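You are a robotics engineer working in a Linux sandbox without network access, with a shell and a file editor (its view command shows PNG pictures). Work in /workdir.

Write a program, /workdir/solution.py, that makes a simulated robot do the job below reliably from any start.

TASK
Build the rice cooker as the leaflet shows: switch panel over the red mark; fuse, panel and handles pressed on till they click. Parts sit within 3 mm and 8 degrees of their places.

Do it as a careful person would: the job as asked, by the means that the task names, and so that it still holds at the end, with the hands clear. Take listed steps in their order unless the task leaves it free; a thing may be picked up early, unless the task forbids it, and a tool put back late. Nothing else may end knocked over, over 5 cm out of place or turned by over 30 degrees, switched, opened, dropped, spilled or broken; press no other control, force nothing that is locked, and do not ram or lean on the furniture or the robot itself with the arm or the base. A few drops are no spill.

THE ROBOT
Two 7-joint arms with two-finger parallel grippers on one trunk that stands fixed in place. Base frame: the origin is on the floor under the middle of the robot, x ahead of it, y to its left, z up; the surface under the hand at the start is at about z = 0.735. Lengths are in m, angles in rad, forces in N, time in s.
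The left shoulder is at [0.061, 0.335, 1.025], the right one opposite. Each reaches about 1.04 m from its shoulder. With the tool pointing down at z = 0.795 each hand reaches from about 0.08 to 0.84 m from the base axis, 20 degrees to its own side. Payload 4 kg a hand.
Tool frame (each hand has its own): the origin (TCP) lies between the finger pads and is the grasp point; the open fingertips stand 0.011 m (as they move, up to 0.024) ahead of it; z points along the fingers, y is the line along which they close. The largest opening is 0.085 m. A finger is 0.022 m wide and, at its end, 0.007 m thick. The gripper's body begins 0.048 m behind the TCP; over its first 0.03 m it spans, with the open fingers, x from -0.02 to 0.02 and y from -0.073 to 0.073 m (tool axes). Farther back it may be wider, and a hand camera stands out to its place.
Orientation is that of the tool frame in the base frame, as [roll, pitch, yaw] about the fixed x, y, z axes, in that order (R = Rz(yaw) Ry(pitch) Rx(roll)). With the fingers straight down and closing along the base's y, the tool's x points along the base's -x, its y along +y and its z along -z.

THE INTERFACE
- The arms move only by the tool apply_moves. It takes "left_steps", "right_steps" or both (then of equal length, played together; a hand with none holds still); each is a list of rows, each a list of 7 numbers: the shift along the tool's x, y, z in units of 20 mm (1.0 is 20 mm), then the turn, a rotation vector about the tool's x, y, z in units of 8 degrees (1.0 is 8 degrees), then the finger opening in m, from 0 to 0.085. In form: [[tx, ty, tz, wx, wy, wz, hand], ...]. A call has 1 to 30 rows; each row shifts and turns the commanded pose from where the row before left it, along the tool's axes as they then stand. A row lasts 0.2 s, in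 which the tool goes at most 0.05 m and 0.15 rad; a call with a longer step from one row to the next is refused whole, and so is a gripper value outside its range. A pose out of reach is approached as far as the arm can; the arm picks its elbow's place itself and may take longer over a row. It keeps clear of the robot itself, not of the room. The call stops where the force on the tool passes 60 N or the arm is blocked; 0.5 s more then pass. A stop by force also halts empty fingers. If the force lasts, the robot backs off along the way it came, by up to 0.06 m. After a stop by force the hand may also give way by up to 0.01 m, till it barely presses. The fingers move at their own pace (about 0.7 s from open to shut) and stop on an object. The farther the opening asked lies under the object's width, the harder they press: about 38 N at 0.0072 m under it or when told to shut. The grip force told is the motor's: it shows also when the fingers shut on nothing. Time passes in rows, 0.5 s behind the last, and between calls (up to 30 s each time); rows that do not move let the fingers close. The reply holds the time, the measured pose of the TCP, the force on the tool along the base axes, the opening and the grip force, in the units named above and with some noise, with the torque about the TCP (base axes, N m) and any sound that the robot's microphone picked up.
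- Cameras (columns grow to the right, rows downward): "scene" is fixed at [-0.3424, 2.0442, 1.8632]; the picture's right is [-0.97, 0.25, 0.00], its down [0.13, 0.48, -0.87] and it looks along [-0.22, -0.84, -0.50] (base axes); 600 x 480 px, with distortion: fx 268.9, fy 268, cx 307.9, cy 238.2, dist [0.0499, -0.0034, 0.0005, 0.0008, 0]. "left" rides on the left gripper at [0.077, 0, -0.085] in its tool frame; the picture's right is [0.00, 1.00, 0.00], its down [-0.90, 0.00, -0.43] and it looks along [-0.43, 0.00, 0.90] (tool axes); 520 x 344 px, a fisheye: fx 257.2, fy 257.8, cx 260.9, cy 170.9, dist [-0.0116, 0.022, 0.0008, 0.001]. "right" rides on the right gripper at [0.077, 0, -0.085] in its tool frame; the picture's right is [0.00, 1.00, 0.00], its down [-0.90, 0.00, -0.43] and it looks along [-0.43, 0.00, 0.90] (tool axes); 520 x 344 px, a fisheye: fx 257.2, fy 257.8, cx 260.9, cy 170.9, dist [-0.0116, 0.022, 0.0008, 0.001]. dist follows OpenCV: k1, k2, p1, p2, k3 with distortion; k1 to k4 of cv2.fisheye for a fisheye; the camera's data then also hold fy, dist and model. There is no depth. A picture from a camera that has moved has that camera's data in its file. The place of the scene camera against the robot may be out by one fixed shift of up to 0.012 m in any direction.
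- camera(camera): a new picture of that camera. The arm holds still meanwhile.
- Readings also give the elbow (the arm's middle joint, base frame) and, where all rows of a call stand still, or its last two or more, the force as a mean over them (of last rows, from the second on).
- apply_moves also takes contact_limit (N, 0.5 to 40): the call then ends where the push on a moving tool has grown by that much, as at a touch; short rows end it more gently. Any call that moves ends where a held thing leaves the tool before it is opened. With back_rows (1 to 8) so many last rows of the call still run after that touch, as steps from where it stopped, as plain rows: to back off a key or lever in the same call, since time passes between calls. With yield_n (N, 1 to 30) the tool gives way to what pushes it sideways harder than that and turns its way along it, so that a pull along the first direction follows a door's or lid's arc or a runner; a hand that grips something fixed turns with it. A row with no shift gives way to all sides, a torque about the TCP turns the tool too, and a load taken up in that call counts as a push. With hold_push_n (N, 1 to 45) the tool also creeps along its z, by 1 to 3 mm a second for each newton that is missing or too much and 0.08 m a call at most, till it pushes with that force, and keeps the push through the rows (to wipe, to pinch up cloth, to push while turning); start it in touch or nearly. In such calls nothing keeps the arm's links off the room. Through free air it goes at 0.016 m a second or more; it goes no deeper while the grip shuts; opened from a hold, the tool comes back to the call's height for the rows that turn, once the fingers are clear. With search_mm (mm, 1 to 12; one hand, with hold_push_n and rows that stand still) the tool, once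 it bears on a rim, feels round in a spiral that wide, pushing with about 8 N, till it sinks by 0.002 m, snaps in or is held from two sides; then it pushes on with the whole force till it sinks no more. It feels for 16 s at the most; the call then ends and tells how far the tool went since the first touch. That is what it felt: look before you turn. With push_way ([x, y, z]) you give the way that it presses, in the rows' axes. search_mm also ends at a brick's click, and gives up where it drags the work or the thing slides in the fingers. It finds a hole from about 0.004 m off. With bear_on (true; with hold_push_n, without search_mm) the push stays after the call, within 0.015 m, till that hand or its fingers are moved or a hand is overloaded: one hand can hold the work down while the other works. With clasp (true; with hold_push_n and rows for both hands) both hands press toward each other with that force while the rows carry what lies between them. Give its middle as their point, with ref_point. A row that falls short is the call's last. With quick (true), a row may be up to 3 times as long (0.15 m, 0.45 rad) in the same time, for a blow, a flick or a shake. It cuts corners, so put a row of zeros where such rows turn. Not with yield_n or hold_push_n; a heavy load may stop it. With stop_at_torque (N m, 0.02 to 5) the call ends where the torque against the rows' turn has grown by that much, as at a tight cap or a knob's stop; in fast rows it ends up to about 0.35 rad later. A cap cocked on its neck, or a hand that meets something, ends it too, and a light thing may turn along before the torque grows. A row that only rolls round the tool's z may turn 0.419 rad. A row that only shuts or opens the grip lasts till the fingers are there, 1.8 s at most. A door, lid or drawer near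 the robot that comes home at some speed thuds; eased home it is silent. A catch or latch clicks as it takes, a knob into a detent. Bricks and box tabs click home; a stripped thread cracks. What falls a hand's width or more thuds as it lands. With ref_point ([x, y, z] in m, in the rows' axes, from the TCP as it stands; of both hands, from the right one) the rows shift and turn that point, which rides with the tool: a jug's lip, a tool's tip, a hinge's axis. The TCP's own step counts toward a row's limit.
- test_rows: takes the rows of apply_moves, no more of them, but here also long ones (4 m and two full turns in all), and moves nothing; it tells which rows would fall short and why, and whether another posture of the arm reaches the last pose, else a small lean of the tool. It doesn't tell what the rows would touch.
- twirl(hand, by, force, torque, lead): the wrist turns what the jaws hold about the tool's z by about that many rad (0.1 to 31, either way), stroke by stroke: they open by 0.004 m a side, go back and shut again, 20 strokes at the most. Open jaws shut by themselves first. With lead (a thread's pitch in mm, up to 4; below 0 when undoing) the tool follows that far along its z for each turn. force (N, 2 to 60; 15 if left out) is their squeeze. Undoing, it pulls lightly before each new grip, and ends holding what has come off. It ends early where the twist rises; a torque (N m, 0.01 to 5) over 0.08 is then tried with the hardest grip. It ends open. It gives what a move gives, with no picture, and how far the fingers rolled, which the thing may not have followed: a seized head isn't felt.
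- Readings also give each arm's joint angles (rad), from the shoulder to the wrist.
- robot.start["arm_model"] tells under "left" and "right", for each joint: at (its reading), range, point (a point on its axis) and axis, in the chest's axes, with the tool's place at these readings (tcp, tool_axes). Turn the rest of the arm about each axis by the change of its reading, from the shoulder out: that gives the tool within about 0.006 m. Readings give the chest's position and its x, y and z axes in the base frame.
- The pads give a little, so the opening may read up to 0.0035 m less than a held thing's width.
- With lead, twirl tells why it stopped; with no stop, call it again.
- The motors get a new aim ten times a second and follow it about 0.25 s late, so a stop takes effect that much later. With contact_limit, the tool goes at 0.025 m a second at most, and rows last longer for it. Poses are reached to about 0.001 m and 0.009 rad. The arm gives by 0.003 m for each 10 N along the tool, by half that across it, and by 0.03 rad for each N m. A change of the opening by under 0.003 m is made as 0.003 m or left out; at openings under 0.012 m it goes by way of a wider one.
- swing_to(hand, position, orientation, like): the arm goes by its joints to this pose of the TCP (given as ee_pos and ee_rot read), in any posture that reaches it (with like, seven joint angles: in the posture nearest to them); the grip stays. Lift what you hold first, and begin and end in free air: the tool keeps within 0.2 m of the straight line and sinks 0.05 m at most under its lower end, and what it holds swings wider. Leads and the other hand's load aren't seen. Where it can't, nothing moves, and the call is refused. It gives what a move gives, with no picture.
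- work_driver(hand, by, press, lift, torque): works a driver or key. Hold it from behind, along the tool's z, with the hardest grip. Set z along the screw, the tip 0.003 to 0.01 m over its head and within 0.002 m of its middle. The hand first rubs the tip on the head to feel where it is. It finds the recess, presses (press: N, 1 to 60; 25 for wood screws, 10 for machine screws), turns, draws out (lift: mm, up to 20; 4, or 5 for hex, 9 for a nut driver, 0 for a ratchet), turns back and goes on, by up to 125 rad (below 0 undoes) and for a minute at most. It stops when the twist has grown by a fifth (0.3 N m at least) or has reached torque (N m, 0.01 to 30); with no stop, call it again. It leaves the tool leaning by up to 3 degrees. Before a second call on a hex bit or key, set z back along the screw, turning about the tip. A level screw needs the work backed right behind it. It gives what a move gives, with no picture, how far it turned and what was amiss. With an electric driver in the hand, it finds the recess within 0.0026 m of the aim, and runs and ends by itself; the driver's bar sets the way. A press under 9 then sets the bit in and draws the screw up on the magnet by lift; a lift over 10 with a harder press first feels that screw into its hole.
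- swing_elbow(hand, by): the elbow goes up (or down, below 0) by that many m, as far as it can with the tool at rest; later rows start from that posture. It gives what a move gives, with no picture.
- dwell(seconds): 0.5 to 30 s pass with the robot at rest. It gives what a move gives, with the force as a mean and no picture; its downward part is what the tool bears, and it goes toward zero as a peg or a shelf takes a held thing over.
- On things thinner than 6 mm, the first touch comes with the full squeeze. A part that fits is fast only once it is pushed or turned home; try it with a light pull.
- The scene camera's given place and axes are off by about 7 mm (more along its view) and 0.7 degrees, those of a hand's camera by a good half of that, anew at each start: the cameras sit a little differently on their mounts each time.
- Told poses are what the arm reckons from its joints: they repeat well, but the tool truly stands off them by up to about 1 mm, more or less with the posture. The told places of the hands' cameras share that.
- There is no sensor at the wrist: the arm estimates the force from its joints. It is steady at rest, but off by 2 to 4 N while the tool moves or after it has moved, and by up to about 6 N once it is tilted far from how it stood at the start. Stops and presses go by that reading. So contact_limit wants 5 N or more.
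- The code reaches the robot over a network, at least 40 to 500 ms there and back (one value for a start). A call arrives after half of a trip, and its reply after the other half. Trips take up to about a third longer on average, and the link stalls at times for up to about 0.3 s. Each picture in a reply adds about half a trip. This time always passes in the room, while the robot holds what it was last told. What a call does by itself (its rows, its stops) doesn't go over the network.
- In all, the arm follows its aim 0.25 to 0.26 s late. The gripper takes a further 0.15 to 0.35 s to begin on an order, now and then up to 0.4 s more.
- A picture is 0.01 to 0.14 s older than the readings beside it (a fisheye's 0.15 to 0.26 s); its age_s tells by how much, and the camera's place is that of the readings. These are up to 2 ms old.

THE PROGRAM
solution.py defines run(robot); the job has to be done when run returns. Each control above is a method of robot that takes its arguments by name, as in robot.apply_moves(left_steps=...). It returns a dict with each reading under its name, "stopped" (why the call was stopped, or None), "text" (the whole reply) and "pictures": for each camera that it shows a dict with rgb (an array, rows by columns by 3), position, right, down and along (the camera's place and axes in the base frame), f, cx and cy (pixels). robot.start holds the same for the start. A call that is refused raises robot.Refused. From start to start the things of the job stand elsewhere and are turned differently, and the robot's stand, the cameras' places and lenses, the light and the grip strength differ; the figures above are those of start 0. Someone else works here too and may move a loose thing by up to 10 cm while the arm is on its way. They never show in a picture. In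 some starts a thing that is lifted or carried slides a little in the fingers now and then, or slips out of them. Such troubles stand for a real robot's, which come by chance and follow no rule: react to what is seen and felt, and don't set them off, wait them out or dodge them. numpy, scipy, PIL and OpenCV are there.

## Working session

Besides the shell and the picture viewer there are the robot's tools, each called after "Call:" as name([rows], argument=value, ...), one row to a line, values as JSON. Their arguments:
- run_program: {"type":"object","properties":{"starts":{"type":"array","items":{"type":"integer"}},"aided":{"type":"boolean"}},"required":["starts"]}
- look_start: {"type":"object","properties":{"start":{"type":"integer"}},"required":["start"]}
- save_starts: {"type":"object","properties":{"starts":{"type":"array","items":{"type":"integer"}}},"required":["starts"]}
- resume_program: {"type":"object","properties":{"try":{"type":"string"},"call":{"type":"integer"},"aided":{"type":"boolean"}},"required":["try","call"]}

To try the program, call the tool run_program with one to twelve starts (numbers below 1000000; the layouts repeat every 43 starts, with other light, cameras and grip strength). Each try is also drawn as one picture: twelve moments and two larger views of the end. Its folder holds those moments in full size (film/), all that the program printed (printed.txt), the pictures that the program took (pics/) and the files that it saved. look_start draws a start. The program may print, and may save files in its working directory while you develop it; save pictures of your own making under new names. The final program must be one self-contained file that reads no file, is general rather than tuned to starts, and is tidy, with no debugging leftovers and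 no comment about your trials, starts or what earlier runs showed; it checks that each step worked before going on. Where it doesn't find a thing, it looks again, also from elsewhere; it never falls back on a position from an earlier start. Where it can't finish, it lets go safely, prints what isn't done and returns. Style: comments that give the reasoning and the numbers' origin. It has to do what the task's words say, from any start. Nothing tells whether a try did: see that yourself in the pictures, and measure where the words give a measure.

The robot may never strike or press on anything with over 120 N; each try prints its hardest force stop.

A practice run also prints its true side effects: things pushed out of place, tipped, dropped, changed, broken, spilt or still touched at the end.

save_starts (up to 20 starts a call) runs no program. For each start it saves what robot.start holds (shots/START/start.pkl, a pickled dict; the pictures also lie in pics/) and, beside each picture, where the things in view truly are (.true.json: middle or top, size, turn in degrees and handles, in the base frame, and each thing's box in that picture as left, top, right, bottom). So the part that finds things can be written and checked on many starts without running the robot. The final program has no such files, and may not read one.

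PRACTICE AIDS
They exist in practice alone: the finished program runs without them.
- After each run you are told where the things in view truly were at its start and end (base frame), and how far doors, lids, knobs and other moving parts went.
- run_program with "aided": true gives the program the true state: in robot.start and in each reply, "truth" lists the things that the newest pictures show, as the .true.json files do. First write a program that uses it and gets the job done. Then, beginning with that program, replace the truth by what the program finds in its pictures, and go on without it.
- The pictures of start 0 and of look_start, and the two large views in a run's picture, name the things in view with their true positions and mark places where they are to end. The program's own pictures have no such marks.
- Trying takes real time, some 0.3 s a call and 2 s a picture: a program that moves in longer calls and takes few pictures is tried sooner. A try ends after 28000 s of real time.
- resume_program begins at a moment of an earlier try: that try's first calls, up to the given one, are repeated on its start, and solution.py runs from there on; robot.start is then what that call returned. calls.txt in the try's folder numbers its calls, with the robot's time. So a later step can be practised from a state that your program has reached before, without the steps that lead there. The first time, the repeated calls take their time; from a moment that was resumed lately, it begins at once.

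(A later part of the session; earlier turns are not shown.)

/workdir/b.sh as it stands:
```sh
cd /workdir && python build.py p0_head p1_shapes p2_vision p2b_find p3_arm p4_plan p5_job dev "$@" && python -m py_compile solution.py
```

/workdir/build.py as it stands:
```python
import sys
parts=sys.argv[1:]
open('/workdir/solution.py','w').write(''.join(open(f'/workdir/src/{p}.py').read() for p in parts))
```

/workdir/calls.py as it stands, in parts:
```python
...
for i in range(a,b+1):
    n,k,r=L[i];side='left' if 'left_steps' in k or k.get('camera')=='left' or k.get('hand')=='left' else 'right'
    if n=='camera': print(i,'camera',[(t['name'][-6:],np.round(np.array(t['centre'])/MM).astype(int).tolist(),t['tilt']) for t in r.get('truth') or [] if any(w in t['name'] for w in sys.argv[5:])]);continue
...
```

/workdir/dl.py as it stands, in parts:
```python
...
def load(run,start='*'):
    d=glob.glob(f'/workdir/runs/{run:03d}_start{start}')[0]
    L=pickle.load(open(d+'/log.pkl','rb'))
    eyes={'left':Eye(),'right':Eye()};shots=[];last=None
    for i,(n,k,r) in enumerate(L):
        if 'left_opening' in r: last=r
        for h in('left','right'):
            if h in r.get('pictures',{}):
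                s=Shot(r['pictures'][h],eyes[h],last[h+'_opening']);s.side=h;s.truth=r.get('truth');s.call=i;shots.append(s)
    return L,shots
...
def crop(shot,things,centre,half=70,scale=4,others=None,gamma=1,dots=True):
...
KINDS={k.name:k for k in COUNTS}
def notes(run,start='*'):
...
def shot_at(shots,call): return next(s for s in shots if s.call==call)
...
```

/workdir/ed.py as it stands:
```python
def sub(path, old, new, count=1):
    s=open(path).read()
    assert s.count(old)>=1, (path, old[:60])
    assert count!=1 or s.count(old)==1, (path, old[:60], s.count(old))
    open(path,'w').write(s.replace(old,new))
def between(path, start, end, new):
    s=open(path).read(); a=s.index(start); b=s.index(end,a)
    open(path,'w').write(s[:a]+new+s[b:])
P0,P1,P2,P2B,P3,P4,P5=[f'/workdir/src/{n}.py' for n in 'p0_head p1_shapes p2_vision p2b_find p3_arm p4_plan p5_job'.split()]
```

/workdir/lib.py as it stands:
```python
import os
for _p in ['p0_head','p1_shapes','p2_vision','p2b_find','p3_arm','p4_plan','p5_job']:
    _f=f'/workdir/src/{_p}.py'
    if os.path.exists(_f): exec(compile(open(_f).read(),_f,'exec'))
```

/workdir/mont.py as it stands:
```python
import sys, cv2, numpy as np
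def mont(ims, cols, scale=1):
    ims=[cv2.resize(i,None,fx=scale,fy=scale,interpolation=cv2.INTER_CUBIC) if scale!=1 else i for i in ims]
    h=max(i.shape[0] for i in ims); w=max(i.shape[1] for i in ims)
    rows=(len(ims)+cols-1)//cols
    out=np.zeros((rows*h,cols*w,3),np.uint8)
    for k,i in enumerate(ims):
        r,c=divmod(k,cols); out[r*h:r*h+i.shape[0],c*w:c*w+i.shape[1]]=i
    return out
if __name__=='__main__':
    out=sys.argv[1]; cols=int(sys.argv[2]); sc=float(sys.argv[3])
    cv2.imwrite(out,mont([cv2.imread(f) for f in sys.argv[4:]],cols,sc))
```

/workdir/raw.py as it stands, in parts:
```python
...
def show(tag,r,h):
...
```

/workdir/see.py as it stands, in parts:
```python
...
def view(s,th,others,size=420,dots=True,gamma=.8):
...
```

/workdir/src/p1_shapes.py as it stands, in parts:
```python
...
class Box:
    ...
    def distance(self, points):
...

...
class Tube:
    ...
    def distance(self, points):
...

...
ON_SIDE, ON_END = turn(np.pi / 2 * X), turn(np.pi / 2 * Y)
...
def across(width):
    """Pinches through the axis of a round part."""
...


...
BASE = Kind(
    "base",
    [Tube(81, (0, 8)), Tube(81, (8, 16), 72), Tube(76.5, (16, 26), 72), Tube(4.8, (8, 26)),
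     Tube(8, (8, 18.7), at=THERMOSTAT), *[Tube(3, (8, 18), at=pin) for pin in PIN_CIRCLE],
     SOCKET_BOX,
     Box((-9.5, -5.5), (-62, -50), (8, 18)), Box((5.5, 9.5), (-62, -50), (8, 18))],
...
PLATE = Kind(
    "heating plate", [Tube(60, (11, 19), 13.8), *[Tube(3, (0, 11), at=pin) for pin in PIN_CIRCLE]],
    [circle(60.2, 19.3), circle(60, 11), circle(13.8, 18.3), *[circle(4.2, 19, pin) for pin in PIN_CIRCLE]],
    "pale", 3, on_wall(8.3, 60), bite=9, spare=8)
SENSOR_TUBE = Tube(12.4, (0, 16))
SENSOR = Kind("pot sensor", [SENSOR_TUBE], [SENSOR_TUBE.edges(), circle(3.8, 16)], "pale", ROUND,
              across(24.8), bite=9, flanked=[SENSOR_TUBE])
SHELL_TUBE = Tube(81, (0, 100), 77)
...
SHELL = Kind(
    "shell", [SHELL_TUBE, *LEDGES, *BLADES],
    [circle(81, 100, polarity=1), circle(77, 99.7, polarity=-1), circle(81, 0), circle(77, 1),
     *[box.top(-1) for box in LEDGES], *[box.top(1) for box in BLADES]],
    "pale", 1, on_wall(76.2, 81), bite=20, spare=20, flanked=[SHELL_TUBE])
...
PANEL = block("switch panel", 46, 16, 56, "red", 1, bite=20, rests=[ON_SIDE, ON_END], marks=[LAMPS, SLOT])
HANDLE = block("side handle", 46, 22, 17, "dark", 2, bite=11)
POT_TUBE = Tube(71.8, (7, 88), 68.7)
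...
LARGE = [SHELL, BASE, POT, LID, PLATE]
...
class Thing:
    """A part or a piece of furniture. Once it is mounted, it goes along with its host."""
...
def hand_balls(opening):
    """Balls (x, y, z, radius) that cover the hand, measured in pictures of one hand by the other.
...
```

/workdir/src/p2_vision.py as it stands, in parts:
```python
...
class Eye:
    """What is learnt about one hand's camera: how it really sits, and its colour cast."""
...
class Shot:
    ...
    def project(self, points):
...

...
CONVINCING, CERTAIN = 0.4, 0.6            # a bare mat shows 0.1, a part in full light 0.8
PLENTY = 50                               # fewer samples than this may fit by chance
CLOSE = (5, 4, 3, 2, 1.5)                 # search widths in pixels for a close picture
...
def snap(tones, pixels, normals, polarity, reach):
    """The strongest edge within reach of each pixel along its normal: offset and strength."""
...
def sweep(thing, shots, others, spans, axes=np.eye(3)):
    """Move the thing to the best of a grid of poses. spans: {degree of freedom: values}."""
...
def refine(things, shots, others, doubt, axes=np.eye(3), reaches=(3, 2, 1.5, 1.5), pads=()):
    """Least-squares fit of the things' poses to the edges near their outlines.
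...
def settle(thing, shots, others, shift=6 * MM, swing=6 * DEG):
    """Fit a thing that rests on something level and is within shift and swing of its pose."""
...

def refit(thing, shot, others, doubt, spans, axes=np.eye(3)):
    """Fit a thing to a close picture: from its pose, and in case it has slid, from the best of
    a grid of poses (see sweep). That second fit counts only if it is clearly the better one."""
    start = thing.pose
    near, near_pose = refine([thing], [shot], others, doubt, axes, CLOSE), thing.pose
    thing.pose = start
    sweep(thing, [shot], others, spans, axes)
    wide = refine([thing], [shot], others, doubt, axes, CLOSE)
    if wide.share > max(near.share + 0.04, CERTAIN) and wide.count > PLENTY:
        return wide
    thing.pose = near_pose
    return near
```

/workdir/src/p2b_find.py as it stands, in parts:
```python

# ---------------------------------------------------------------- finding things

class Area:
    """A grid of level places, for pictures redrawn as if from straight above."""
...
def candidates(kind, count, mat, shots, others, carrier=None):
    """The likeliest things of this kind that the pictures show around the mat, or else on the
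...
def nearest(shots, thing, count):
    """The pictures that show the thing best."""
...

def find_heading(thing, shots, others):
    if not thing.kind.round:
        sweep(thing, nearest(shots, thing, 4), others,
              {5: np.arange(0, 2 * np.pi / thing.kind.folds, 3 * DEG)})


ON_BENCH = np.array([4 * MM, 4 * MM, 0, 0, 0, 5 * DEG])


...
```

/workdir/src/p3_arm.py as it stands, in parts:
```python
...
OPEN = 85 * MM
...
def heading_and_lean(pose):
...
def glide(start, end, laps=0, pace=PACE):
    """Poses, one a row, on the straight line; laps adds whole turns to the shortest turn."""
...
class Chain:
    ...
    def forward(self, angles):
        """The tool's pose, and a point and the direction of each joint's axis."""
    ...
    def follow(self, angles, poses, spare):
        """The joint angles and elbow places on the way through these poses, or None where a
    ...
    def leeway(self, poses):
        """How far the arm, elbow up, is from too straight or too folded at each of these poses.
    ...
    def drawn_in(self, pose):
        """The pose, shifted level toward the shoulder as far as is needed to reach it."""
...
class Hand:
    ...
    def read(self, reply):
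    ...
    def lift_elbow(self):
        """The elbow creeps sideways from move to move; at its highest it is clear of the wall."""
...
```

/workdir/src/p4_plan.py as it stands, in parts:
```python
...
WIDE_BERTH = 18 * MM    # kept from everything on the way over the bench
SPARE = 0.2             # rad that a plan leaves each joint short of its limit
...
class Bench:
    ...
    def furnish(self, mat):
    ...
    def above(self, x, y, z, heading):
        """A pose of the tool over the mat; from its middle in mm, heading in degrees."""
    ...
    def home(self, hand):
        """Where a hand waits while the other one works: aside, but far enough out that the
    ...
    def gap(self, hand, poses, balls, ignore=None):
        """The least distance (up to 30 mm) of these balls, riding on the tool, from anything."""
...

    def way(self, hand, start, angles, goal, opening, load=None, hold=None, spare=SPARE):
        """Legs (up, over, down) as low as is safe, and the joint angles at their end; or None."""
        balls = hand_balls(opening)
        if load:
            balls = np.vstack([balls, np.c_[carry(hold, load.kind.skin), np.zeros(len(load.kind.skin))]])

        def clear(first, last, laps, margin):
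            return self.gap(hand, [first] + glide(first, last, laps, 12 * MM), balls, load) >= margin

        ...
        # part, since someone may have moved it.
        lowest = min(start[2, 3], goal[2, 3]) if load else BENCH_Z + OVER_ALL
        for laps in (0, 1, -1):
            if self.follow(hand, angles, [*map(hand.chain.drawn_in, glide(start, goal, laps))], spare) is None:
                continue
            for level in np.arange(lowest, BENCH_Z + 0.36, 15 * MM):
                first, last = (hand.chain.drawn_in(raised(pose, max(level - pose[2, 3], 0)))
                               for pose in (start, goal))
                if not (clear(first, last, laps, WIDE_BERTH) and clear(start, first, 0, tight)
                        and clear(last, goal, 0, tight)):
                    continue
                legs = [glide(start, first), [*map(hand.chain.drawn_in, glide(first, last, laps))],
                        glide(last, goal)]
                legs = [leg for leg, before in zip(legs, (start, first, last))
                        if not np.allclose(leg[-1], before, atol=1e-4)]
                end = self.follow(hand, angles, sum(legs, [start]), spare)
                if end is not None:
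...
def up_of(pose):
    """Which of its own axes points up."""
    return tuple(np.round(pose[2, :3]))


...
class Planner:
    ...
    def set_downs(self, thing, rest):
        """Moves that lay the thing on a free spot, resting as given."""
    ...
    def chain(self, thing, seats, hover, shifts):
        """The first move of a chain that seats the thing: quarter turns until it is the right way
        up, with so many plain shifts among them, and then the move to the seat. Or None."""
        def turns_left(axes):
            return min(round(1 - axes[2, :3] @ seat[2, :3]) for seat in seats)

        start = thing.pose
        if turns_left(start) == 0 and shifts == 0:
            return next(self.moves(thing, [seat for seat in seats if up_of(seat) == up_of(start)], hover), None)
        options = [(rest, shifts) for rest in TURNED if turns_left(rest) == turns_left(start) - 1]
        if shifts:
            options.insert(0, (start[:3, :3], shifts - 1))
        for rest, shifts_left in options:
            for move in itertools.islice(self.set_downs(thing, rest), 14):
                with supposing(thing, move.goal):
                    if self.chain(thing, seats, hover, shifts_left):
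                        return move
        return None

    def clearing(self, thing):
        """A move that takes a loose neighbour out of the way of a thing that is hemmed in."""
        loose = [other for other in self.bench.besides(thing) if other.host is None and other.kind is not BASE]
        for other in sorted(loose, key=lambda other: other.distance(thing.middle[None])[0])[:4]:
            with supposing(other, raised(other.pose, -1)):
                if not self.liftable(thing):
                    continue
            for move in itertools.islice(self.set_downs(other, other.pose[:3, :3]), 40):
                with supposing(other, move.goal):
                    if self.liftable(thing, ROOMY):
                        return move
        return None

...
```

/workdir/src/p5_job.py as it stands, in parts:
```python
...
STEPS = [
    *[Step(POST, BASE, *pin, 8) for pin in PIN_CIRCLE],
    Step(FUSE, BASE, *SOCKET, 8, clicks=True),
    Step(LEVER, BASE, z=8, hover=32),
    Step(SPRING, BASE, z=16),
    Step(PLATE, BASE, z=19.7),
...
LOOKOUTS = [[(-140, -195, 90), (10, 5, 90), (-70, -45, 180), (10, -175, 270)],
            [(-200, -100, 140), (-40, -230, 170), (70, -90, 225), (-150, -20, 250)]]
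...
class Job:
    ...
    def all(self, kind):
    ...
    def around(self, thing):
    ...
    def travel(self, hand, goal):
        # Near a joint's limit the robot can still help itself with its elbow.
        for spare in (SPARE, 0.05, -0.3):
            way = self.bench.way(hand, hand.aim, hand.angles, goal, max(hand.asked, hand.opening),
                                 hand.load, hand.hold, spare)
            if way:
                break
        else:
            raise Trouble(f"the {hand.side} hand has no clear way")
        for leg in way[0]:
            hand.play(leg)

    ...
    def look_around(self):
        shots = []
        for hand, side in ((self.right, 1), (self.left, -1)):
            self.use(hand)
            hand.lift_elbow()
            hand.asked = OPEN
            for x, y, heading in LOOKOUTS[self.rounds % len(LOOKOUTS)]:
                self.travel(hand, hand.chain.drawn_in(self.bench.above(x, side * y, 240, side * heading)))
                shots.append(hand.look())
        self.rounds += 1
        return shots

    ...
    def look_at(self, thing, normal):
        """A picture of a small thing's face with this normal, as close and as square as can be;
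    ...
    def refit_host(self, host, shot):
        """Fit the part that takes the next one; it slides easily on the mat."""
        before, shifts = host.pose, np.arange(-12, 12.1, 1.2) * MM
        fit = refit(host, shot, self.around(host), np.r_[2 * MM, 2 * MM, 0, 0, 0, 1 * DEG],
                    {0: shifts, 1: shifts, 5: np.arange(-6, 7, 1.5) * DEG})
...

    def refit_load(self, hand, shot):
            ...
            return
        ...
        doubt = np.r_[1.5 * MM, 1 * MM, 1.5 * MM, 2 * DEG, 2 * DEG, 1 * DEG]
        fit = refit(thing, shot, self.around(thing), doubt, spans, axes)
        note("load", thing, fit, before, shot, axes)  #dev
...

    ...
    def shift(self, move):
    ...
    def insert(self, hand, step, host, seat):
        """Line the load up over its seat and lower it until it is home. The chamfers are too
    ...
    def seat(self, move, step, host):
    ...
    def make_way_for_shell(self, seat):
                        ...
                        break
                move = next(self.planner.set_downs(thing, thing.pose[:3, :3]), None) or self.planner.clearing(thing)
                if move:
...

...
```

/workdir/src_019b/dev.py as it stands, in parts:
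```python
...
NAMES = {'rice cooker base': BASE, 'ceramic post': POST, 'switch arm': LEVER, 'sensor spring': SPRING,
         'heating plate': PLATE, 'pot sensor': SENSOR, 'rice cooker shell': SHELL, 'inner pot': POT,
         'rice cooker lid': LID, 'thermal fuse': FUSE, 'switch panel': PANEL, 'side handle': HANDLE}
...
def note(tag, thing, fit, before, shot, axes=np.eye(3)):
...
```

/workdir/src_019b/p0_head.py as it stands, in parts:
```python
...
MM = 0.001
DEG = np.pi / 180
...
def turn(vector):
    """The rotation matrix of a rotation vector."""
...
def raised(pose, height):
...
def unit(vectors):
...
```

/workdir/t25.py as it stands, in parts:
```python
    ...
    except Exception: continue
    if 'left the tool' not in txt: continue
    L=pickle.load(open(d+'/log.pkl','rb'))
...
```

```bash
cd /workdir && grep -n -B8 -A3 "no clear way" runs/021_start45/dev.txt | cut -c1-150 | head -50; grep -l "no clear way" runs/*/dev.txt
```

```text
1:the right hand has no clear way; looking again
2-   still shell [   0.88 1627.  ]
3-   still base [   0.81 1524.  ]
4-   still inner pot [  0.92 687.  ]
--
29-  found ceramic post 0.77 [677. -85. 754.] [0. 0. 1.]
30-  check  (4)
31-  [73] host base 0.93/264 d[ 0.4 -0.2  0. ] r[0.  0.  0.1] | t-e [-0.5 -1.7  0. ] tilt 0
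32-  [73] seat post 0.97/64 d[-0.1  0.1  0. ] r[0. 0. 0.] | t-e [ 0.7 -1.6  0. ] tilt 0
33-[73] t=162 ceramic post SEAT right w15 [ 751. -171.  746.] h45 l7 -> [612. -52. 743.] h49 l7
34-  check  (5)
35-  [82] loose post 0.00/63 d[ -7.7 -18.3   0. ] r[0. 0. 0.] | t-e [-75.3 -12.8   0. ] tilt 0
36-the ceramic post is not where it was; looking again
37:the right hand has no clear way; looking again
38-   still shell [   0.83 1623.  ]
39-   still base [   0.8 1755. ]
40-   still inner pot [  0.92 673.  ]
runs/021_start45/dev.txt
runs/021_start58/dev.txt
```

```bash
cd /workdir && cp -r src src_021b && cat > jl.py <<'EOF'
from dl import *
class Fake:
    def __init__(s,start): s.start=start
def job_at(run,st,call):
    d=glob.glob(f'/workdir/runs/{run:03d}_start{st}')[0]
    S=pickle.load(open(d+'/snaps.pkl','rb'));L,shots=load(run,st)
    ks=[k for k in S if k<=call];snap=S[max(ks) if ks else min(S)]
    job=Job(Fake(snap['start']));job.bench.furnish(snap['mat']);job.rounds=snap['rounds']
    job.bench.things[:]=[Thing(KINDS[t[0]],t[1]) for t in snap['things']]
    for kind in (BASE,SHELL,None):
        for thing,(_,pose,host,step,known) in zip(job.bench.things,snap['things']):
            if kind in (None,thing.kind):
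                thing.host=None if host is None else job.bench.things[host]
                thing.pose,thing.step,thing.faces_known=pose,None if step is None else STEPS[step],known
    r=next(r for n,k,r in L[call::-1] if 'left_ee_pos' in r and 'left_joint angles' in r)
    for h,v in zip(job.hands,snap['hands']):
        h.eye.error,h.eye.gain=v[2],v[3];h.read({'stopped':None,**r});h.aim=h.pose
    for s in shots: s.eye=job.left.eye if s.side=='left' else job.right.eye
    return job,L,shots
EOF
cat > t36.py <<'EOF'
from jl import *
job,L,shots=job_at(21,58,298)
h=job.left
print(h.angles,h.chain.limits.T,h.aim[:3,3],heading_and_lean(h.aim)[0]/DEG)
print([(t.kind.name,np.round(t.middle/MM)) for t in job.bench.things if t.kind in (HANDLE,PANEL,SHELL)])
print('leeway',h.chain.leeway(h.aim))
for goal in (job.bench.home(h),raised(h.aim,-.08),raised(h.aim,.045)):
  for sp in (.2,.05,-.3):
    print(sp,bool(job.bench.way(h,h.aim,h.angles,goal,OPEN,None,None,sp)),[h.chain.follow(h.angles,[*map(h.chain.drawn_in,glide(h.aim,goal,l))],sp) is not None for l in (0,1,-1)])
print(job.bench.gap(h,[h.aim],hand_balls(OPEN)))
job,L,shots=job_at(21,45,0)
h=job.right
print(h.angles,h.aim[:3,3]);print(job.bench.mat)
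for i in range(8): print(L[i][0],L[i][2].get('right_ee_pos'))
EOF
python t36.py
```

```text
[ 1.154  0.728 -0.051  1.36   0.044  1.061 -0.773] [[-3.0543 -2.1991 -3.0543  0.0349 -3.0543  0.     -3.0543]
 [ 3.0543  2.1991  3.0543  2.5307  3.0543  2.042   3.0543]] [ 0.2696 -0.1793  0.8751] 154.90407084054942
[('shell', array([710., 130., 785.])), ('switch panel', array([ 384., -135.,  743.])), ('side handle', array([499.,  63., 743.])), ('side handle', array([ 599., -246.,  743.]))]
leeway 0.11590295363992682
0.2 False [True, False, False]
0.05 False [True, False, False]
-0.3 False [True, False, False]
0.2 False [True, False, False]
0.05 False [True, False, False]
-0.3 False [True, False, False]
0.2 False [True, False, False]
0.05 False [True, False, False]
-0.3 False [True, False, False]
0.016737816077043565
[ 0.597  0.475  1.103  1.361 -0.421  1.553 -2.679] [ 0.5125 -0.3612  1.0789]
[[ 1.     0.     0.     0.62 ]
 [ 0.     1.     0.    -0.105]
 [ 0.     0.     1.     0.735]
 [ 0.     0.     0.     1.   ]]
start [0.5125, -0.3612, 1.0789]
apply_moves [0.5123, -0.3614, 1.0789]
apply_moves [0.5123, -0.3613, 1.0789]
swing_elbow [0.5123, -0.3613, 1.079]
apply_moves [0.4801, -0.3051, 0.9737]
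camera None
apply_moves [0.6297, -0.1065, 0.9752]
camera None
```

```bash
cd /workdir && python calls.py 21 45 1 24 | cut -c1-120; cat > t36.py <<'EOF'
from jl import *
import sys
for call in map(int,sys.argv[1:]):
  job,L,shots=job_at(21,45,call)
  h=job.right
  print(call,h.angles,h.aim[:3,3],'elbow',h.chain.forward(h.angles)[1][3],job.bench.furniture[0].distance(h.chain.forward(h.angles)[1][3][None]))
  job.bench.things[:]=[]
  for x,y,hd in LOOKOUTS[0]+LOOKOUTS[1]:
    goal=h.chain.drawn_in(job.bench.above(x,y,240,hd))
    print((x,y,hd),round(job.bench.gap(h,[goal],hand_balls(OPEN)),4),[bool(job.bench.way(h,h.aim,h.angles,goal,OPEN,None,None,sp)) for sp in (.2,.05,-.3)],[h.chain.follow(h.angles,[*map(h.chain.drawn_in,glide(h.aim,goal,l))],-.3) is not None for l in (0,1,-1)])
EOF
python t36.py 7 9 11
```

```text
1 l 30 sum [-90.5 -36.3 150.9]   [421.9 379.6 925.5] F [-1.5 -0.4  0.8] op 85.3 0  
2 l 4 sum [ 27.9 -12.   20.2]   [420.7 410.1 905.7] F [ 0.7 -0.3  0.5] op 85.3 0  
3 r 1 sum [0 0 0]   [ 512.3 -361.3 1079. ] F [-1.7 -1.2  0.4] op 85.3 0  
4 r 12 sum [-11.6  57.4 104. ]   [ 480.1 -305.1  973.7] F [-0.3 -1.8  1.4] op 85.3 0  
5 camera []
6 r 6 sum [-200.  -150.    -0.5]   [ 629.7 -106.5  975.2] F [-0.6 -0.4  0.8] op 85.3 0  
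7 camera []
8 r 12 sum [-14.4  82.8   0.2]   [ 550.1 -154.2  974.7] F [ 0.8 -2.2 -1.4] op 85.3 0  
9 camera []
10 r 1 sum [0 0 0]   [ 550.2 -154.3  974.7] F [ 0.3 -2.  -0.8] op 85.3 0  
11 r 12 sum [ 42.  143.8  -0.5]   [ 480.3 -305.4  974.6] F [-0.2 -1.2  0.1] op 85.3 0  
12 camera []
13 r 6 sum [-200.1 -149.9    0. ]   [ 630.1 -104.3  974.1] F [-1.7  1.1  1.9] op 85.3 0  
14 camera []
15 r 12 sum [-13.6  84.   -0.2]   [ 550.2 -154.7  975.2] F [-1.   0.3 -1.5] op 85.3 0  
16 camera []
17 r 12 sum [-23.2 135.6  -0. ]   [ 630.1 -285.2  974.9] F [-1.6 -0.8  0. ] op 85.3 0  
18 camera []
19 r 23 sum [-152.7   37.5   69.9]   [ 394.9 -360.6  905.3] F [0.1 0.7 0.1] op 85.3 0  
20 l 8 sum [-325.    59.7  -69.9]   [480.6  85.  975. ] F [0.7 0.1 2. ] op 85.3 0  
21 camera []
22 l 5 sum [-169.1  110.6   -0.1]   [590.8 -84.4 975.8] F [ 0.3 -1.7  0.6] op 85.3 0  
23 camera []
24 l 1 sum [ 0.1 -0.1  0. ]   [591.  -84.  976.3] F [ 0.  -1.6  0.3] op 85.3 0  
7 [ 0.309  0.803 -0.164  0.883  0.12   1.464 -2.007] [ 0.6297 -0.1065  0.9752] elbow [ 0.3494 -0.2434  1.3177] [0.2466]
(-140, -195, 90) 0.03 [True, True, True] [True, False, False]
(10, 5, 90) 0.03 [True, True, True] [True, False, False]
(-70, -45, 180) 0.03 [True, True, True] [True, False, False]
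(10, -175, 270) 0.03 [False, False, False] [False, True, False]
(-200, -100, 140) 0.03 [True, True, True] [True, False, False]
(-40, -230, 170) 0.03 [True, True, True] [True, False, False]
(70, -90, 225) 0.03 [True, True, True] [True, False, False]
(-150, -20, 250) 0.03 [True, True, True] [True, False, False]
9 [ 0.019  0.625 -0.578  1.319  0.339  1.292 -0.602] [ 0.5501 -0.1542  0.9747] elbow [ 0.3036 -0.3318  1.368 ] [0.1582]
(-140, -195, 90) 0.03 [True, True, True] [True, False, False]
(10, 5, 90) 0.03 [True, True, True] [True, False, False]
(-70, -45, 180) 0.03 [True, True, True] [True, False, False]
(10, -175, 270) 0.03 [False, False, False] [True, False, False]
(-200, -100, 140) 0.03 [True, True, True] [True, False, False]
(-40, -230, 170) 0.03 [True, True, True] [True, False, False]
(70, -90, 225) 0.03 [True, True, True] [True, False, False]
(-150, -20, 250) 0.03 [True, True, True] [True, False, False]
11 [ 0.01   0.335 -0.058  1.691  0.017  1.114 -1.644] [ 0.4803 -0.3054  0.9746] elbow [ 0.1981 -0.3341  1.4223] [0.1559]
(-140, -195, 90) 0.03 [True, True, True] [True, False, False]
(10, 5, 90) 0.03 [True, True, True] [True, False, False]
(-70, -45, 180) 0.03 [True, True, True] [True, False, False]
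(10, -175, 270) 0.03 [True, True, True] [False, True, False]
(-200, -100, 140) 0.03 [True, True, True] [True, False, False]
(-40, -230, 170) 0.03 [True, True, True] [True, False, False]
(70, -90, 225) 0.03 [True, True, True] [True, False, False]
(-150, -20, 250) 0.03 [True, True, True] [True, False, False]
```

```bash
cd /workdir && cat > t37.py <<'EOF'
from dl import *
import re
n=0
for d in sorted(glob.glob('runs/0[12]*_start*')):
    try: L=pickle.load(open(d+'/log.pkl','rb'));txt=open(d+'/dev.txt').read()
    except Exception: continue
    if len(L)>200:n+=1
    for i,(name,k,r) in enumerate(L):
        if 'left the tool' in str(r.get('stopped')):
            side='left' if 'left_steps' in k else 'right'
            # last closing
            j=i
            asked=k[side+'_steps'][0][6]
            while j>0 and (L[j-1][0]=='camera' or side+'_steps' not in L[j-1][1] or abs(L[j-1][1][side+'_steps'][0][6]-asked)<1e-6): j-=1
            m=[l for l in txt.split('\n') if re.match(r'\[\d+\] t=',l) and int(l[1:l.index(']')])<=i]
            if j>=i: continue
            print(d[5:],i,m[-1].split('t=')[1][4:60] if m else '',f"dt {r['time_s']-L[j][2]['time_s']:.1f}",'d',np.round((np.array(r[side+'_ee_pos'])-L[j][2][side+'_ee_pos'])/MM))
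print(n)
EOF
python t37.py
```

```text
017_start3 205 switch arm SEAT left w9 [ 383. -102.  739.] h-152 l0 ->  dt 5.0 d [214.  37.  49.]
018_start10 486 inner pot SEAT right w8 [ 679. -389.  780.] h30 l20 -> [ dt 4.1 d [ -1.  -1. 160.]
018_start11 187 switch arm SEAT right w22 [732.  -3. 739.] h-98 l14 -> [ dt 1.4 d [-2. -0. 18.]
018_start11 272 heating plate SEAT left w52 [528. 151. 744.] h-92 l0 ->  dt 2.4 d [ 0. -0. 19.]
019_start11 248 switch arm SEAT right w9 [361. 137. 739.] h34 l0 -> [ 60 dt 2.6 d [-1.  0. 20.]
019_start11 477 side handle SEAT right w46 [421.  -5. 743.] h36 l0 -> [6 dt 7.0 d [ 28.   0. 140.]
019_start13 151 thermal fuse down right w16 [788. -10. 741.] h48 l28 ->  dt 12.5 d [-363.  121.   18.]
020_start13 203 thermal fuse down left w26 [411. 116. 741.] h-163 l40 -> dt 8.0 d [-25. -22.  44.]
020_start46 287 heating plate SEAT right w52 [340. 119. 744.] h-69 l0 -> dt 4.9 d [ 202. -158.   48.]
021_start47 606 switch panel SEAT right w46 [410. -20. 763.] h150 l7 ->  dt 4.0 d [ 16. -10. 140.]
42
```

```bash
cd /workdir && cat > t38.py <<'EOF'
from jl import *
ims=[]
for st,name in ((53,'shell'),(60,'plate'),(62,'arm')):
    L,shots=load(21,st)
    last=shots[-16:]
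    t=[t for s in last for t in s.truth if name in t['name']][-1];print(t)
    c=np.array(t['centre'])
    best=sorted(last,key=lambda s:np.linalg.norm(s.project(c)-[260,150]))[:3]
    for s in best: ims.append(crop(s,[],c,half=100 if name!='arm' else 67,scale=2 if name!='arm' else 3,gamma=.8)[:400,:400])
cv2.imwrite('v/a.png',mont(ims,3))
EOF
python t38.py
```

```text
{'name': 'rice cooker shell', 'centre': [0.649, 0.012, 0.805], 'size': [0.203, 0.18, 0.1], 'yaw': -90.0, 'tilt': 15, 'foot_top_z': [0.724, 0.887]}
{'name': 'heating plate', 'centre': [0.561, -0.048, 0.751], 'size': [0.12, 0.12, 0.019], 'yaw': 151.0, 'tilt': 16, 'foot_top_z': [0.72, 0.782]}
{'name': 'switch arm', 'centre': [0.693, -0.07, 0.751], 'size': [0.022, 0.078, 0.008], 'yaw': 105.0, 'tilt': 90, 'foot_top_z': [0.737, 0.766]}
```

View /workdir/v/a.png

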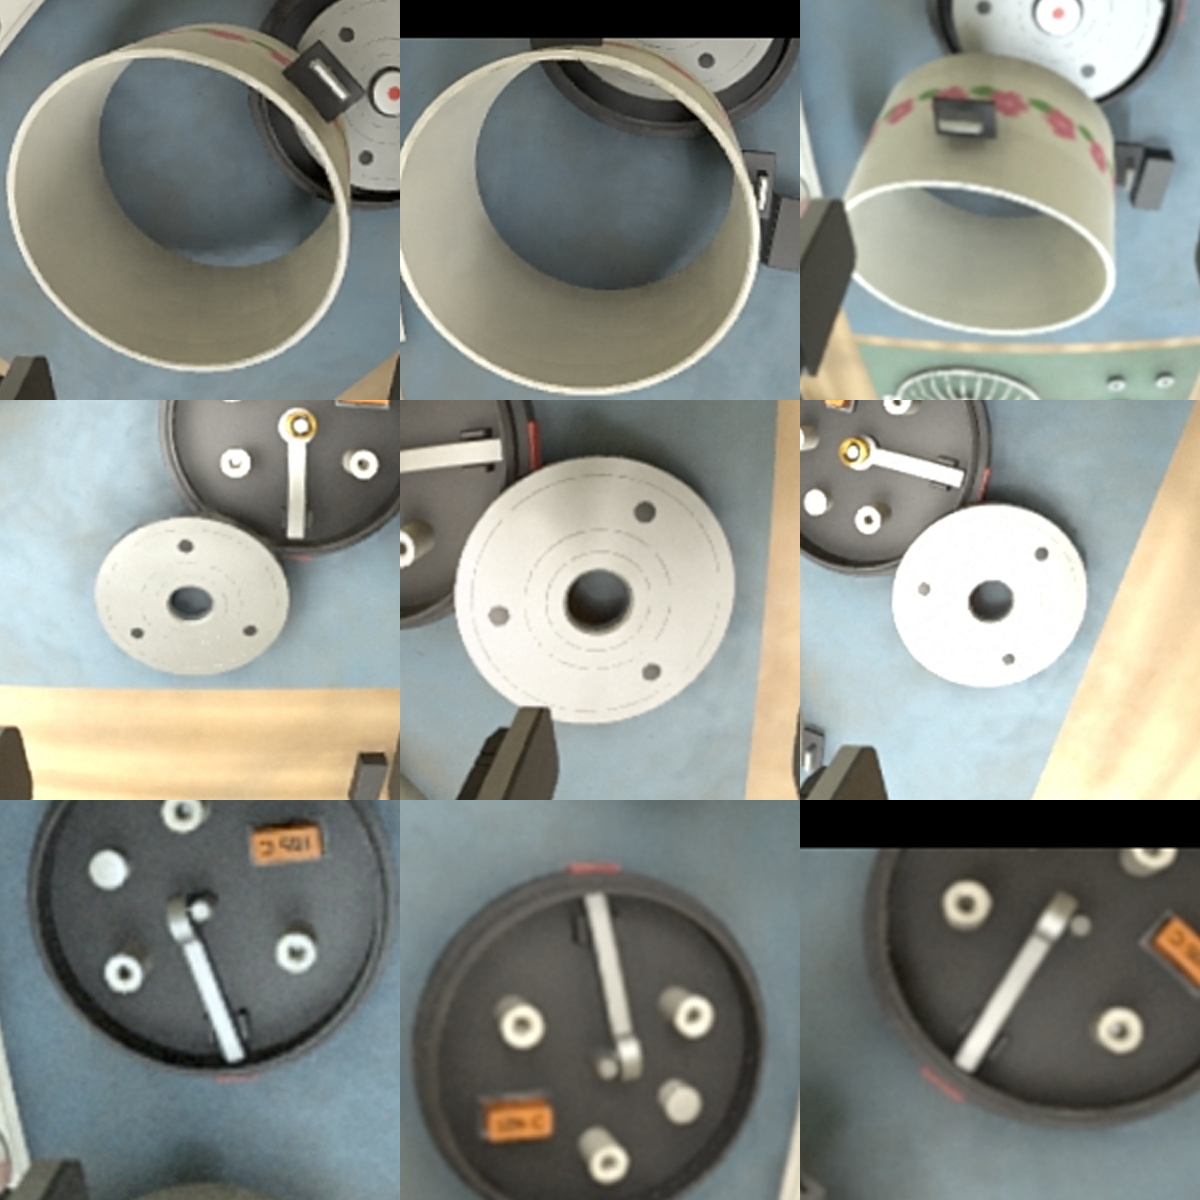

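```bash
cd /workdir && cat > t39.py <<'EOF'
from jl import *
for st,kind,call in ((53,SHELL,None),(60,PLATE,255)):
    L,shots=load(21,st);call=call or len(L)-1
    job,L,shots=job_at(21,st,call)
    shots=[s for s in shots if s.call<=call][-16:]
    job.bench.things[:]=[t for t in job.bench.things if t.kind is not kind]
    others=job.around(None)
    T=[t for s in shots for t in s.truth if NAMES.get(t['name']) is kind][-1];print(T)
    for th in list(candidates(kind,2,job.bench.mat,shots,others)):
        find_heading(th,shots,others);near=nearest(shots,th,5)
        print('level',settle(th,near,others,3*MM),np.round(th.middle/MM))
        p=th.pose
        for reaches in ((16,12,8,6,4,3,2,1.5),(8,8,6,6,4,3,2,1.5),(24,16,16,12,12,8,6,4,3,2,1.5)):
            th.pose=p;t0=time.time()
            fit=refine([th],near,others,[20*MM]*3+[20*DEG]*2+[0],reaches=reaches)
            find_heading(th,shots,others)
            fit=refine([th],near,others,[5*MM]*3+[5*DEG]*3)
            print('  ',fit,np.round(th.middle/MM),round(np.arccos(th.pose[2,2])/DEG,1),round(time.time()-t0,1))
EOF
python t39.py
```

```text
{'name': 'rice cooker shell', 'centre': [0.649, 0.012, 0.805], 'size': [0.203, 0.18, 0.1], 'yaw': -90.0, 'tilt': 15, 'foot_top_z': [0.724, 0.887]}
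level Fit(share=np.float64(0.21246973365617433), count=1652) [663.  21. 785.]
   Fit(share=np.float64(0.6427378964941569), count=1797) [660.  11. 804.] 15.3 2.1
   Fit(share=np.float64(0.6460767946577629), count=1797) [660.  11. 804.] 15.3 2.1
   Fit(share=np.float64(0.6449638286032277), count=1797) [660.  11. 804.] 15.3 2.3
{'name': 'heating plate', 'centre': [0.568, -0.049, 0.752], 'size': [0.12, 0.12, 0.019], 'yaw': 152.0, 'tilt': 15, 'foot_top_z': [0.722, 0.781]}
level Fit(share=np.float64(0.44536817102137766), count=842) [568. -51. 744.]
   Fit(share=np.float64(0.7128378378378378), count=888) [569. -49. 753.] 16.0 0.5
   Fit(share=np.float64(0.7128378378378378), count=888) [569. -49. 753.] 16.0 0.5
   Fit(share=np.float64(0.7128378378378378), count=888) [569. -49. 753.] 16.0 0.6
level Fit(share=np.float64(0.3028322440087146), count=918) [406.  64. 744.]
   Fit(share=np.float64(0.3590859630032644), count=919) [407.  63. 742.] 0.8 0.5
   Fit(share=np.float64(0.35690968443960824), count=919) [407.  63. 742.] 0.8 0.5
   Fit(share=np.float64(0.3601741022850925), count=919) [407.  63. 742.] 0.8 0.6
```

```bash
cd /workdir && cat > e1.py <<'EOF'
from ed import *
# refit: several pictures, and a margin that suits the number of samples
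between(P2,'def refit(','\n\n# ---------------------------------------------------------------- finding things','''def refit(thing, shots, others, doubt, spans, axes=np.eye(3)):
    """Fit a thing from its pose, and in case it has slid, from the best of a grid of poses
    (see sweep). That second fit counts only if it is clearly the better one."""
    start = thing.pose
    near, near_pose = refine([thing], shots, others, doubt, axes, CLOSE), thing.pose
    thing.pose = start
    sweep(thing, shots, others, spans, axes)
    wide = refine([thing], shots, others, doubt, axes, CLOSE)
    if beats(wide, near):
        return wide
    thing.pose = near_pose
    return near


def beats(fit, other):
    """Whether a fit is a good one, and better than the other by two standard errors."""
    return fit.count > PLENTY and fit.share > max(other.share + fit.count ** -0.5, CERTAIN)
''')
sub(P2B,'''ON_BENCH = np.array([4 * MM, 4 * MM, 0, 0, 0, 5 * DEG])
''','''def fit_found(thing, shots, others, dropped):
    """Fit a candidate, and return the share of its edges that show. One that was dropped may
    have come to lean on something, so it is given a second fit with all degrees of freedom."""
    shots = nearest(shots, thing, 5)
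    if thing.kind in LARGE:
        find_heading(thing, shots, others)
    level, level_pose = settle(thing, shots, others, 3 * MM), thing.pose
    if dropped:
        reaches = [reach for reach in (16, 12, 8, 6, 4, 3, 2) if reach < thing.kind.reach / (3 * MM)]
        refine([thing], shots, others, [thing.kind.reach / 4] * 3 + [20 * DEG] * 3, reaches=reaches)
        if thing.kind in LARGE:
            find_heading(thing, shots, others)
        aslant = refine([thing], shots, others, [3 * MM] * 3 + [5 * DEG] * 3)
        if beats(aslant, level) and aslant.share > level.share + 0.1:
            return aslant.share
    thing.pose = level_pose
    return level.share


ON_BENCH = np.array([4 * MM, 4 * MM, 0, 0, 0, 5 * DEG])
''')
sub(P2B,'''              {5: np.arange(0, 2 * np.pi / thing.kind.folds, 3 * DEG)})''','''              {5: np.arange(0, 2 * np.pi / thing.kind.folds, 3 * DEG)}, thing.pose[:3, :3])''')
sub(P4,'''    return tuple(np.round(pose[2, :3]))
''','''    axis = np.abs(pose[2, :3]).argmax()
    return tuple(np.sign(pose[2, axis]) * np.eye(3)[axis] + 0)


def levelled(pose):
    """The axes of a part that leans on something, once it lies flat."""
    up = pose[:3, :3] @ up_of(pose)
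    return turn(unit(np.cross(up, Z)) * np.arccos(min(up[2], 1))) @ pose[:3, :3]
''')
sub(P4,"min(round(1 - axes[2, :3] @ seat[2, :3]) for seat in seats)","min(1 - np.dot(up_of(axes), up_of(seat)) for seat in seats)")
sub(P4,"options.insert(0, (start[:3, :3], shifts - 1))","options.insert(0, (levelled(start), shifts - 1))")
sub(P4,"self.set_downs(other, other.pose[:3, :3])","self.set_downs(other, levelled(other.pose))")
sub(P5,"self.planner.set_downs(thing, thing.pose[:3, :3])","self.planner.set_downs(thing, levelled(thing.pose))")
sub(P4,"load=None, hold=None, spare=SPARE):","load=None, hold=None, spare=SPARE, berth=WIDE_BERTH):")
sub(P4,"clear(first, last, laps, WIDE_BERTH)","clear(first, last, laps, berth)")
between(P5,"        # Near a joint's limit the robot","            if way:",'''        # The hand never stands just where the plan had it, so the margins may have to shrink.
        # Near a joint's limit the robot can still help itself with its elbow.
        for spare, berth in ((SPARE, WIDE_BERTH), (0.05, 12 * MM), (-0.3, 6 * MM)):
            way = self.bench.way(hand, hand.aim, hand.angles, goal, max(hand.asked, hand.opening),
                                 hand.load, hand.hold, spare, berth)
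''')
sub(P5,'''            hand.lift_elbow()
            hand.asked = OPEN
            for x, y, heading in LOOKOUTS[self.rounds % len(LOOKOUTS)]:
''','''            hand.asked = OPEN
            for x, y, heading in LOOKOUTS[self.rounds % len(LOOKOUTS)]:
                hand.lift_elbow()
''')
sub(P1,'"dark", 2, bite=11)','"dark", 2, bite=11, rests=[ON_SIDE, ON_END])')
sub(P1,"across(24.8), bite=9, flanked=[SENSOR_TUBE])","across(24.8), bite=9, flanked=[SENSOR_TUBE], rests=[ON_SIDE])")
sub(P5,"refit(host, shot, ","refit(host, [shot], ")
sub(P5,"refit(thing, shot, ","refit(thing, [shot], ",2)
EOF
python e1.py && cp src/x.py x_drop.py && python - <<'EOF'
import pickle
S=pickle.load(open('/workdir/runs/021_start44/snaps.pkl','rb'));print(list(S)[:5])
EOF
cat > src/x.py <<'EOF'

RESUME = ("021_start44", 22)


def experiment(job, steps):
    for kind in (HANDLE, SENSOR):
        thing = job.all(kind)[0]
        for rest in (ON_SIDE, ON_SIDE @ ON_SIDE):
            try:
                move = next(job.planner.set_downs(thing, rest), None)
                if move is None:
                    job.shift(next(job.planner.set_downs(thing, levelled(thing.pose))))
                    move = next(job.planner.set_downs(thing, rest), None)
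                job.shift(move)
            except Trouble as e:
                print(e)
            for n in (Z, -Z):
                shot = job.look_at(thing, thing.pose[:3, :3] @ n)
                if shot:
                    note("view", thing, settle(thing, [shot], job.around(thing)), thing.pose, shot)
EOF
ls runs/021_start44; head -30 runs/021_start44/calls.txt | cut -c1-100 | tail -12
```

```text
calls.txt
dev.txt
film
film.png
log.pkl
notes.pkl
pics
printed.txt
snaps.pkl
solution.py
19 36.0 s camera
20 39.1 s apply_moves
21 39.2 s camera
22 65.1 s apply_moves
23 67.0 s apply_moves
24 67.1 s camera
25 68.8 s apply_moves
26 68.8 s camera
27 70.8 s apply_moves
28 70.9 s camera
29 72.8 s apply_moves
30 72.9 s cameraTraceback (most recent call last):
  File "/workdir/e1.py", line 3, in <module>
    between(P2,'def refit(','\n\n# ---------------------------------------------------------------- finding things','''def refit(thing, shots, others, doubt, spans, axes=np.eye(3)):
    ~~~~~~~^^^^^^^^^^^^^^^^^^^^^^^^^^^^^^^^^^^^^^^^^^^^^^^^^^^^^^^^^^^^^^^^^^^^^^^^^^^^^^^^^^^^^^^^^^^^^^^^^^^^^^^^^^^^^^^^^^^^^^^^^^^^^^^^^^^^^^^^^^^^^^^^^^^^^^^^^^^^^^^^^^^^^^^^^^
        """Fit a thing from its pose, and in case it has slid, from the best of a grid of poses
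        ^^^^^^^^^^^^^^^^^^^^^^^^^^^^^^^^^^^^^^^^^^^^^^^^^^^^^^^^^^^^^^^^^^^^^^^^^^^^^^^^^^^^^^^
    ...<14 lines>...
        return fit.count > PLENTY and fit.share > max(other.share + fit.count ** -0.5, CERTAIN)
        ^^^^^^^^^^^^^^^^^^^^^^^^^^^^^^^^^^^^^^^^^^^^^^^^^^^^^^^^^^^^^^^^^^^^^^^^^^^^^^^^^^^^^^^
    ''')
    ^^^^
  File "/workdir/ed.py", line 7, in between
    s=open(path).read(); a=s.index(start); b=s.index(end,a)
                                             ~~~~~~~^^^^^^^
ValueError: substring not found
```

```bash
cd /workdir && cp src_021b/x.py x_drop.py && python - <<'EOF'
s=open('/workdir/src/p2_vision.py').read()
open('/workdir/src/p2_vision.py','w').write(s+'@@END')
s=open('/workdir/e1.py').read().replace(r"'\n\n# ---------------------------------------------------------------- finding things'","'@@END'")+"\nsub(P2,'@@END','')\n"
exec(s)
import pickle
S=pickle.load(open('/workdir/runs/021_start44/snaps.pkl','rb'));print(list(S)[:5])
EOF
tail -5 src/p2_vision.py; head -4 src/p2b_find.py; sed -i 's/("021_start44", 22)/("021_start44", 21)/' src/x.py; sh b.sh x
```

```text
[40, 76, 83, 108, 133]


def beats(fit, other):
    """Whether a fit is a good one, and better than the other by two standard errors."""
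    return fit.count > PLENTY and fit.share > max(other.share + fit.count ** -0.5, CERTAIN)


# ---------------------------------------------------------------- finding things
```

```bash
cd /workdir && sed -i 's/("021_start44", 21)/("021_start44", 40)/' src/x.py; sh b.sh x; head -12 runs/021_start44/dev.txt | cut -c1-120
```

```text
   still shell [   0.73 1679.  ]
   still base [   0.67 1707.  ]
   still inner pot [  0.89 980.  ]
   still lid [  0.95 722.  ]
   still heating plate [  0.95 921.  ]
   still shell [   0.83 1681.  ]
   still base [   0.71 1787.  ]
   still inner pot [   0.76 1120.  ]
   still lid [  0.9 722. ]
   still heating plate [  0.94 908.  ]
   still switch panel [  0.73 511.  ]
   still thermal fuse [  0.75 409.  ]
```

Call:
resume_program(try="021_start44", call=40, aided=true)

```text
start 44: the program ran to its end; ended at 284 s after 135 calls; force stops 0; side effects: none; picture: runs/022_start44/film.png
truly, at the start (base frame, m): rice cooker base middle [0.595, -0.163, 0.748], turned 1.0 degrees; ceramic post middle [0.392, -0.032, 0.746], turned 78.0 degrees; ceramic post middle [0.69, -0.047, 0.746], turned 53.0 degrees; ceramic post middle [0.366, -0.095, 0.746], turned 35.0 degrees; switch arm middle [0.547, 0.071, 0.739], turned -54.0 degrees; sensor spring middle [0.592, -0.04, 0.741], turned 89.0 degrees; heating plate middle [0.406, 0.203, 0.745], turned -178.0 degrees; pot sensor middle [0.446, -0.092, 0.743], turned 178.0 degrees; rice cooker shell middle [0.701, 0.13, 0.785], turned -90.0 degrees; inner pot middle [0.707, -0.377, 0.78], turned -94.0 degrees; rice cooker lid middle [0.525, -0.355, 0.756], turned -94.0 degrees; thermal fuse middle [0.743, -0.124, 0.741], turned -143.0 degrees; switch panel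 middle [0.738, -0.236, 0.743], turned -87.0 degrees; side handle middle [0.464, -0.222, 0.744], turned 87.0 degrees; side handle middle [0.506, 0.007, 0.744], turned 104.0 degrees; steel thumb nut middle [0.48, 0.313, 0.741], turned -90.0 degrees
truly, at the end (base frame, m): rice cooker base middle [0.595, -0.163, 0.748], turned 1.0 degrees; ceramic post middle [0.392, -0.032, 0.746], turned 78.0 degrees; ceramic post middle [0.366, -0.095, 0.746], turned 35.0 degrees; switch arm middle [0.547, 0.071, 0.739], turned -54.0 degrees; sensor spring middle [0.592, -0.04, 0.741], turned 89.0 degrees; heating plate middle [0.406, 0.203, 0.745], turned -178.0 degrees; pot sensor middle [0.481, -0.044, 0.743], turned 132.0 degrees; rice cooker shell middle [0.701, 0.13, 0.785], turned -90.0 degrees; inner pot middle [0.707, -0.377, 0.78], turned -94.0 degrees; rice cooker lid middle [0.525, -0.355, 0.756], turned -94.0 degrees; thermal fuse middle [0.743, -0.124, 0.741], turned -143.0 degrees; switch panel middle [0.738, -0.236, 0.743], turned -87.0 degrees; side handle middle [0.464, -0.222, 0.744], turned 87.0 degrees; side handle middle [0.359, 0.055, 0.744], turned -30.0 degrees; steel thumb nut middle [0.48, 0.313, 0.741], turned -90.0 degrees; steel thumb nut middle [0.535, 0.313, 0.741], turned -90.0 degrees
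end 175 284 left 14
```

```bash
cd /workdir && grep -v check runs/022_start44/dev.txt | cut -c1-130; cat > t40.py <<'EOF'
from dl import *
import see
d='runs/022_start44'
L=pickle.load(open(d+'/log.pkl','rb'));N=pickle.load(open(d+'/notes.pkl','rb'))
L,shots=load(22,44)
ims=[]
for n in N:
    if n[1]=='view':
        s=shot_at(shots,n[0]-40);s.eye=Eye();s.eye.error=n[5];s.eye.gain=n[7]
        ims.append(see.view(s,Thing(KINDS[n[2]],n[3]),[],330,False,.55))
cv2.imwrite('v/a.png',mont(ims,3))
EOF
python t40.py
```

```text
[40] t=90 side handle down right w46 [504.   8. 743.] h-76 l35 -> [353.  59. 746.] h-30 l55
  [47] loose handle 1.00/87 d[ 1.6 -1.7  0. ] r[0.  0.  0.1] | t-e [0.1 0.2 0.5] tilt 0
  [52] load handle 0.94/87 d[-0.  -0.2 -0. ] r[ 0. -0. -0.] | t-e [ 0.5  0.5 -1. ] tilt 0
  [56] load handle 0.90/87 d[-0.   0.1  0. ] r[-0.   0.  -0.1] | t-e [0.9 0.5 0.2] tilt 90
  lower -0.2 False
  [62] loose handle 1.00/88 d[ 0.6 -0.2  0. ] r[-0.   0.   0.1] | t-e [-0.6  0.2  0. ] tilt 90
  [69] view handle 0.91/105 d[0. 0. 0.] r[0. 0. 0.] | t-e [0.5 0.5 0. ] tilt 90
  [76] view handle 1.00/105 d[0. 0. 0.] r[0. 0. 0.] | t-e [ 0.  -0.2  0. ] tilt 90
[76] t=144 side handle down right w46 [360.  55. 746.] h-30 l35 -> [360.  55. 752.] h-30 l55
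  [84] loose handle 1.00/87 d[ 0.5 -0.   0. ] r[-0.  -0.   0.3] | t-e [-0.5 -0.2  0. ] tilt 90
  [89] load handle 0.91/87 d[-0.  0. -0.] r[-0.  0.  0.] | t-e [ 1.   0.1 -0.2] tilt 90
  [92] load handle 0.92/87 d[-0.  -0.2 -0. ] r[ 0.  -0.   0.1] | t-e [-0.3  0.3 -0.1] tilt 180
  lower 0.4 False
  [99] loose handle 1.00/88 d[-0.9  0.3  0. ] r[0. 0. 0.] | t-e [-0.1 -0.3  0.5] tilt 180
  [107] view handle 0.90/105 d[0. 0. 0.] r[0. 0. 0.] | t-e [ 0.3 -0.3  0.5] tilt 180
[107] t=186 pot sensor down left w25 [445. -92. 743.] h-90 l45 -> [487. -41. 747.] h-150 l45
  [116] loose sensor 0.66/85 d[0. 0. 0.] r[0. 0. 0.] | t-e [ 0.9 -0.5  0. ] tilt 0
  [121] load sensor 0.78/85 d[ 0.  -0.1 -0. ] r[-0. -0.  0.] | t-e [-0.5  0.2  0.8] tilt 0
  [124] load sensor 0.62/85 d[ 0. -0. -0.] r[-0.  -0.   0.1] | t-e [0.3 0.4 1.1] tilt 90
  lower 1.0 False
  [131] loose sensor 0.52/85 d[1.3 0.  0. ] r[ 0.  -0.  -0.2] | t-e [ 1.7 -1.  -0.4] tilt 90
  [138] view sensor 0.79/75 d[0. 0. 0.] r[0. 0. 0.] | t-e [ 1.  -0.5 -0.4] tilt 90
  [145] view sensor 0.62/66 d[0. 0. 0.] r[0. 0. 0.] | t-e [ 0.7 -2.  -0.4] tilt 90
[145] t=241 pot sensor down left w25 [482. -44. 747.] h-150 l40 -> [480. -45. 751.] h-150 l50
  [152] loose sensor 0.74/72 d[ 0.1 -1.5  0. ] r[ 0.   0.  -1.8] | t-e [ 0.6 -0.5 -0.4] tilt 90
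  [157] load sensor 0.89/70 d[ 0.  -0.2  0. ] r[ 0.  0. -0.] | t-e [ 1.3  1.  -0.3] tilt 90
  [160] load sensor 0.67/66 d[0.  0.7 0. ] r[ 0.  0. -0.] | t-e [1.3 0.1 0.8] tilt 178
  lower 0.2 False
  [167] loose sensor 0.61/70 d[-0.2  1.8  0. ] r[0. 0. 0.] | t-e [ 1.2 -0.8  0. ] tilt 180
  [175] view sensor 0.67/72 d[0. 0. 0.] r[0. 0. 0.] | t-e [ 0.8 -1.4  0. ] tilt 180
```

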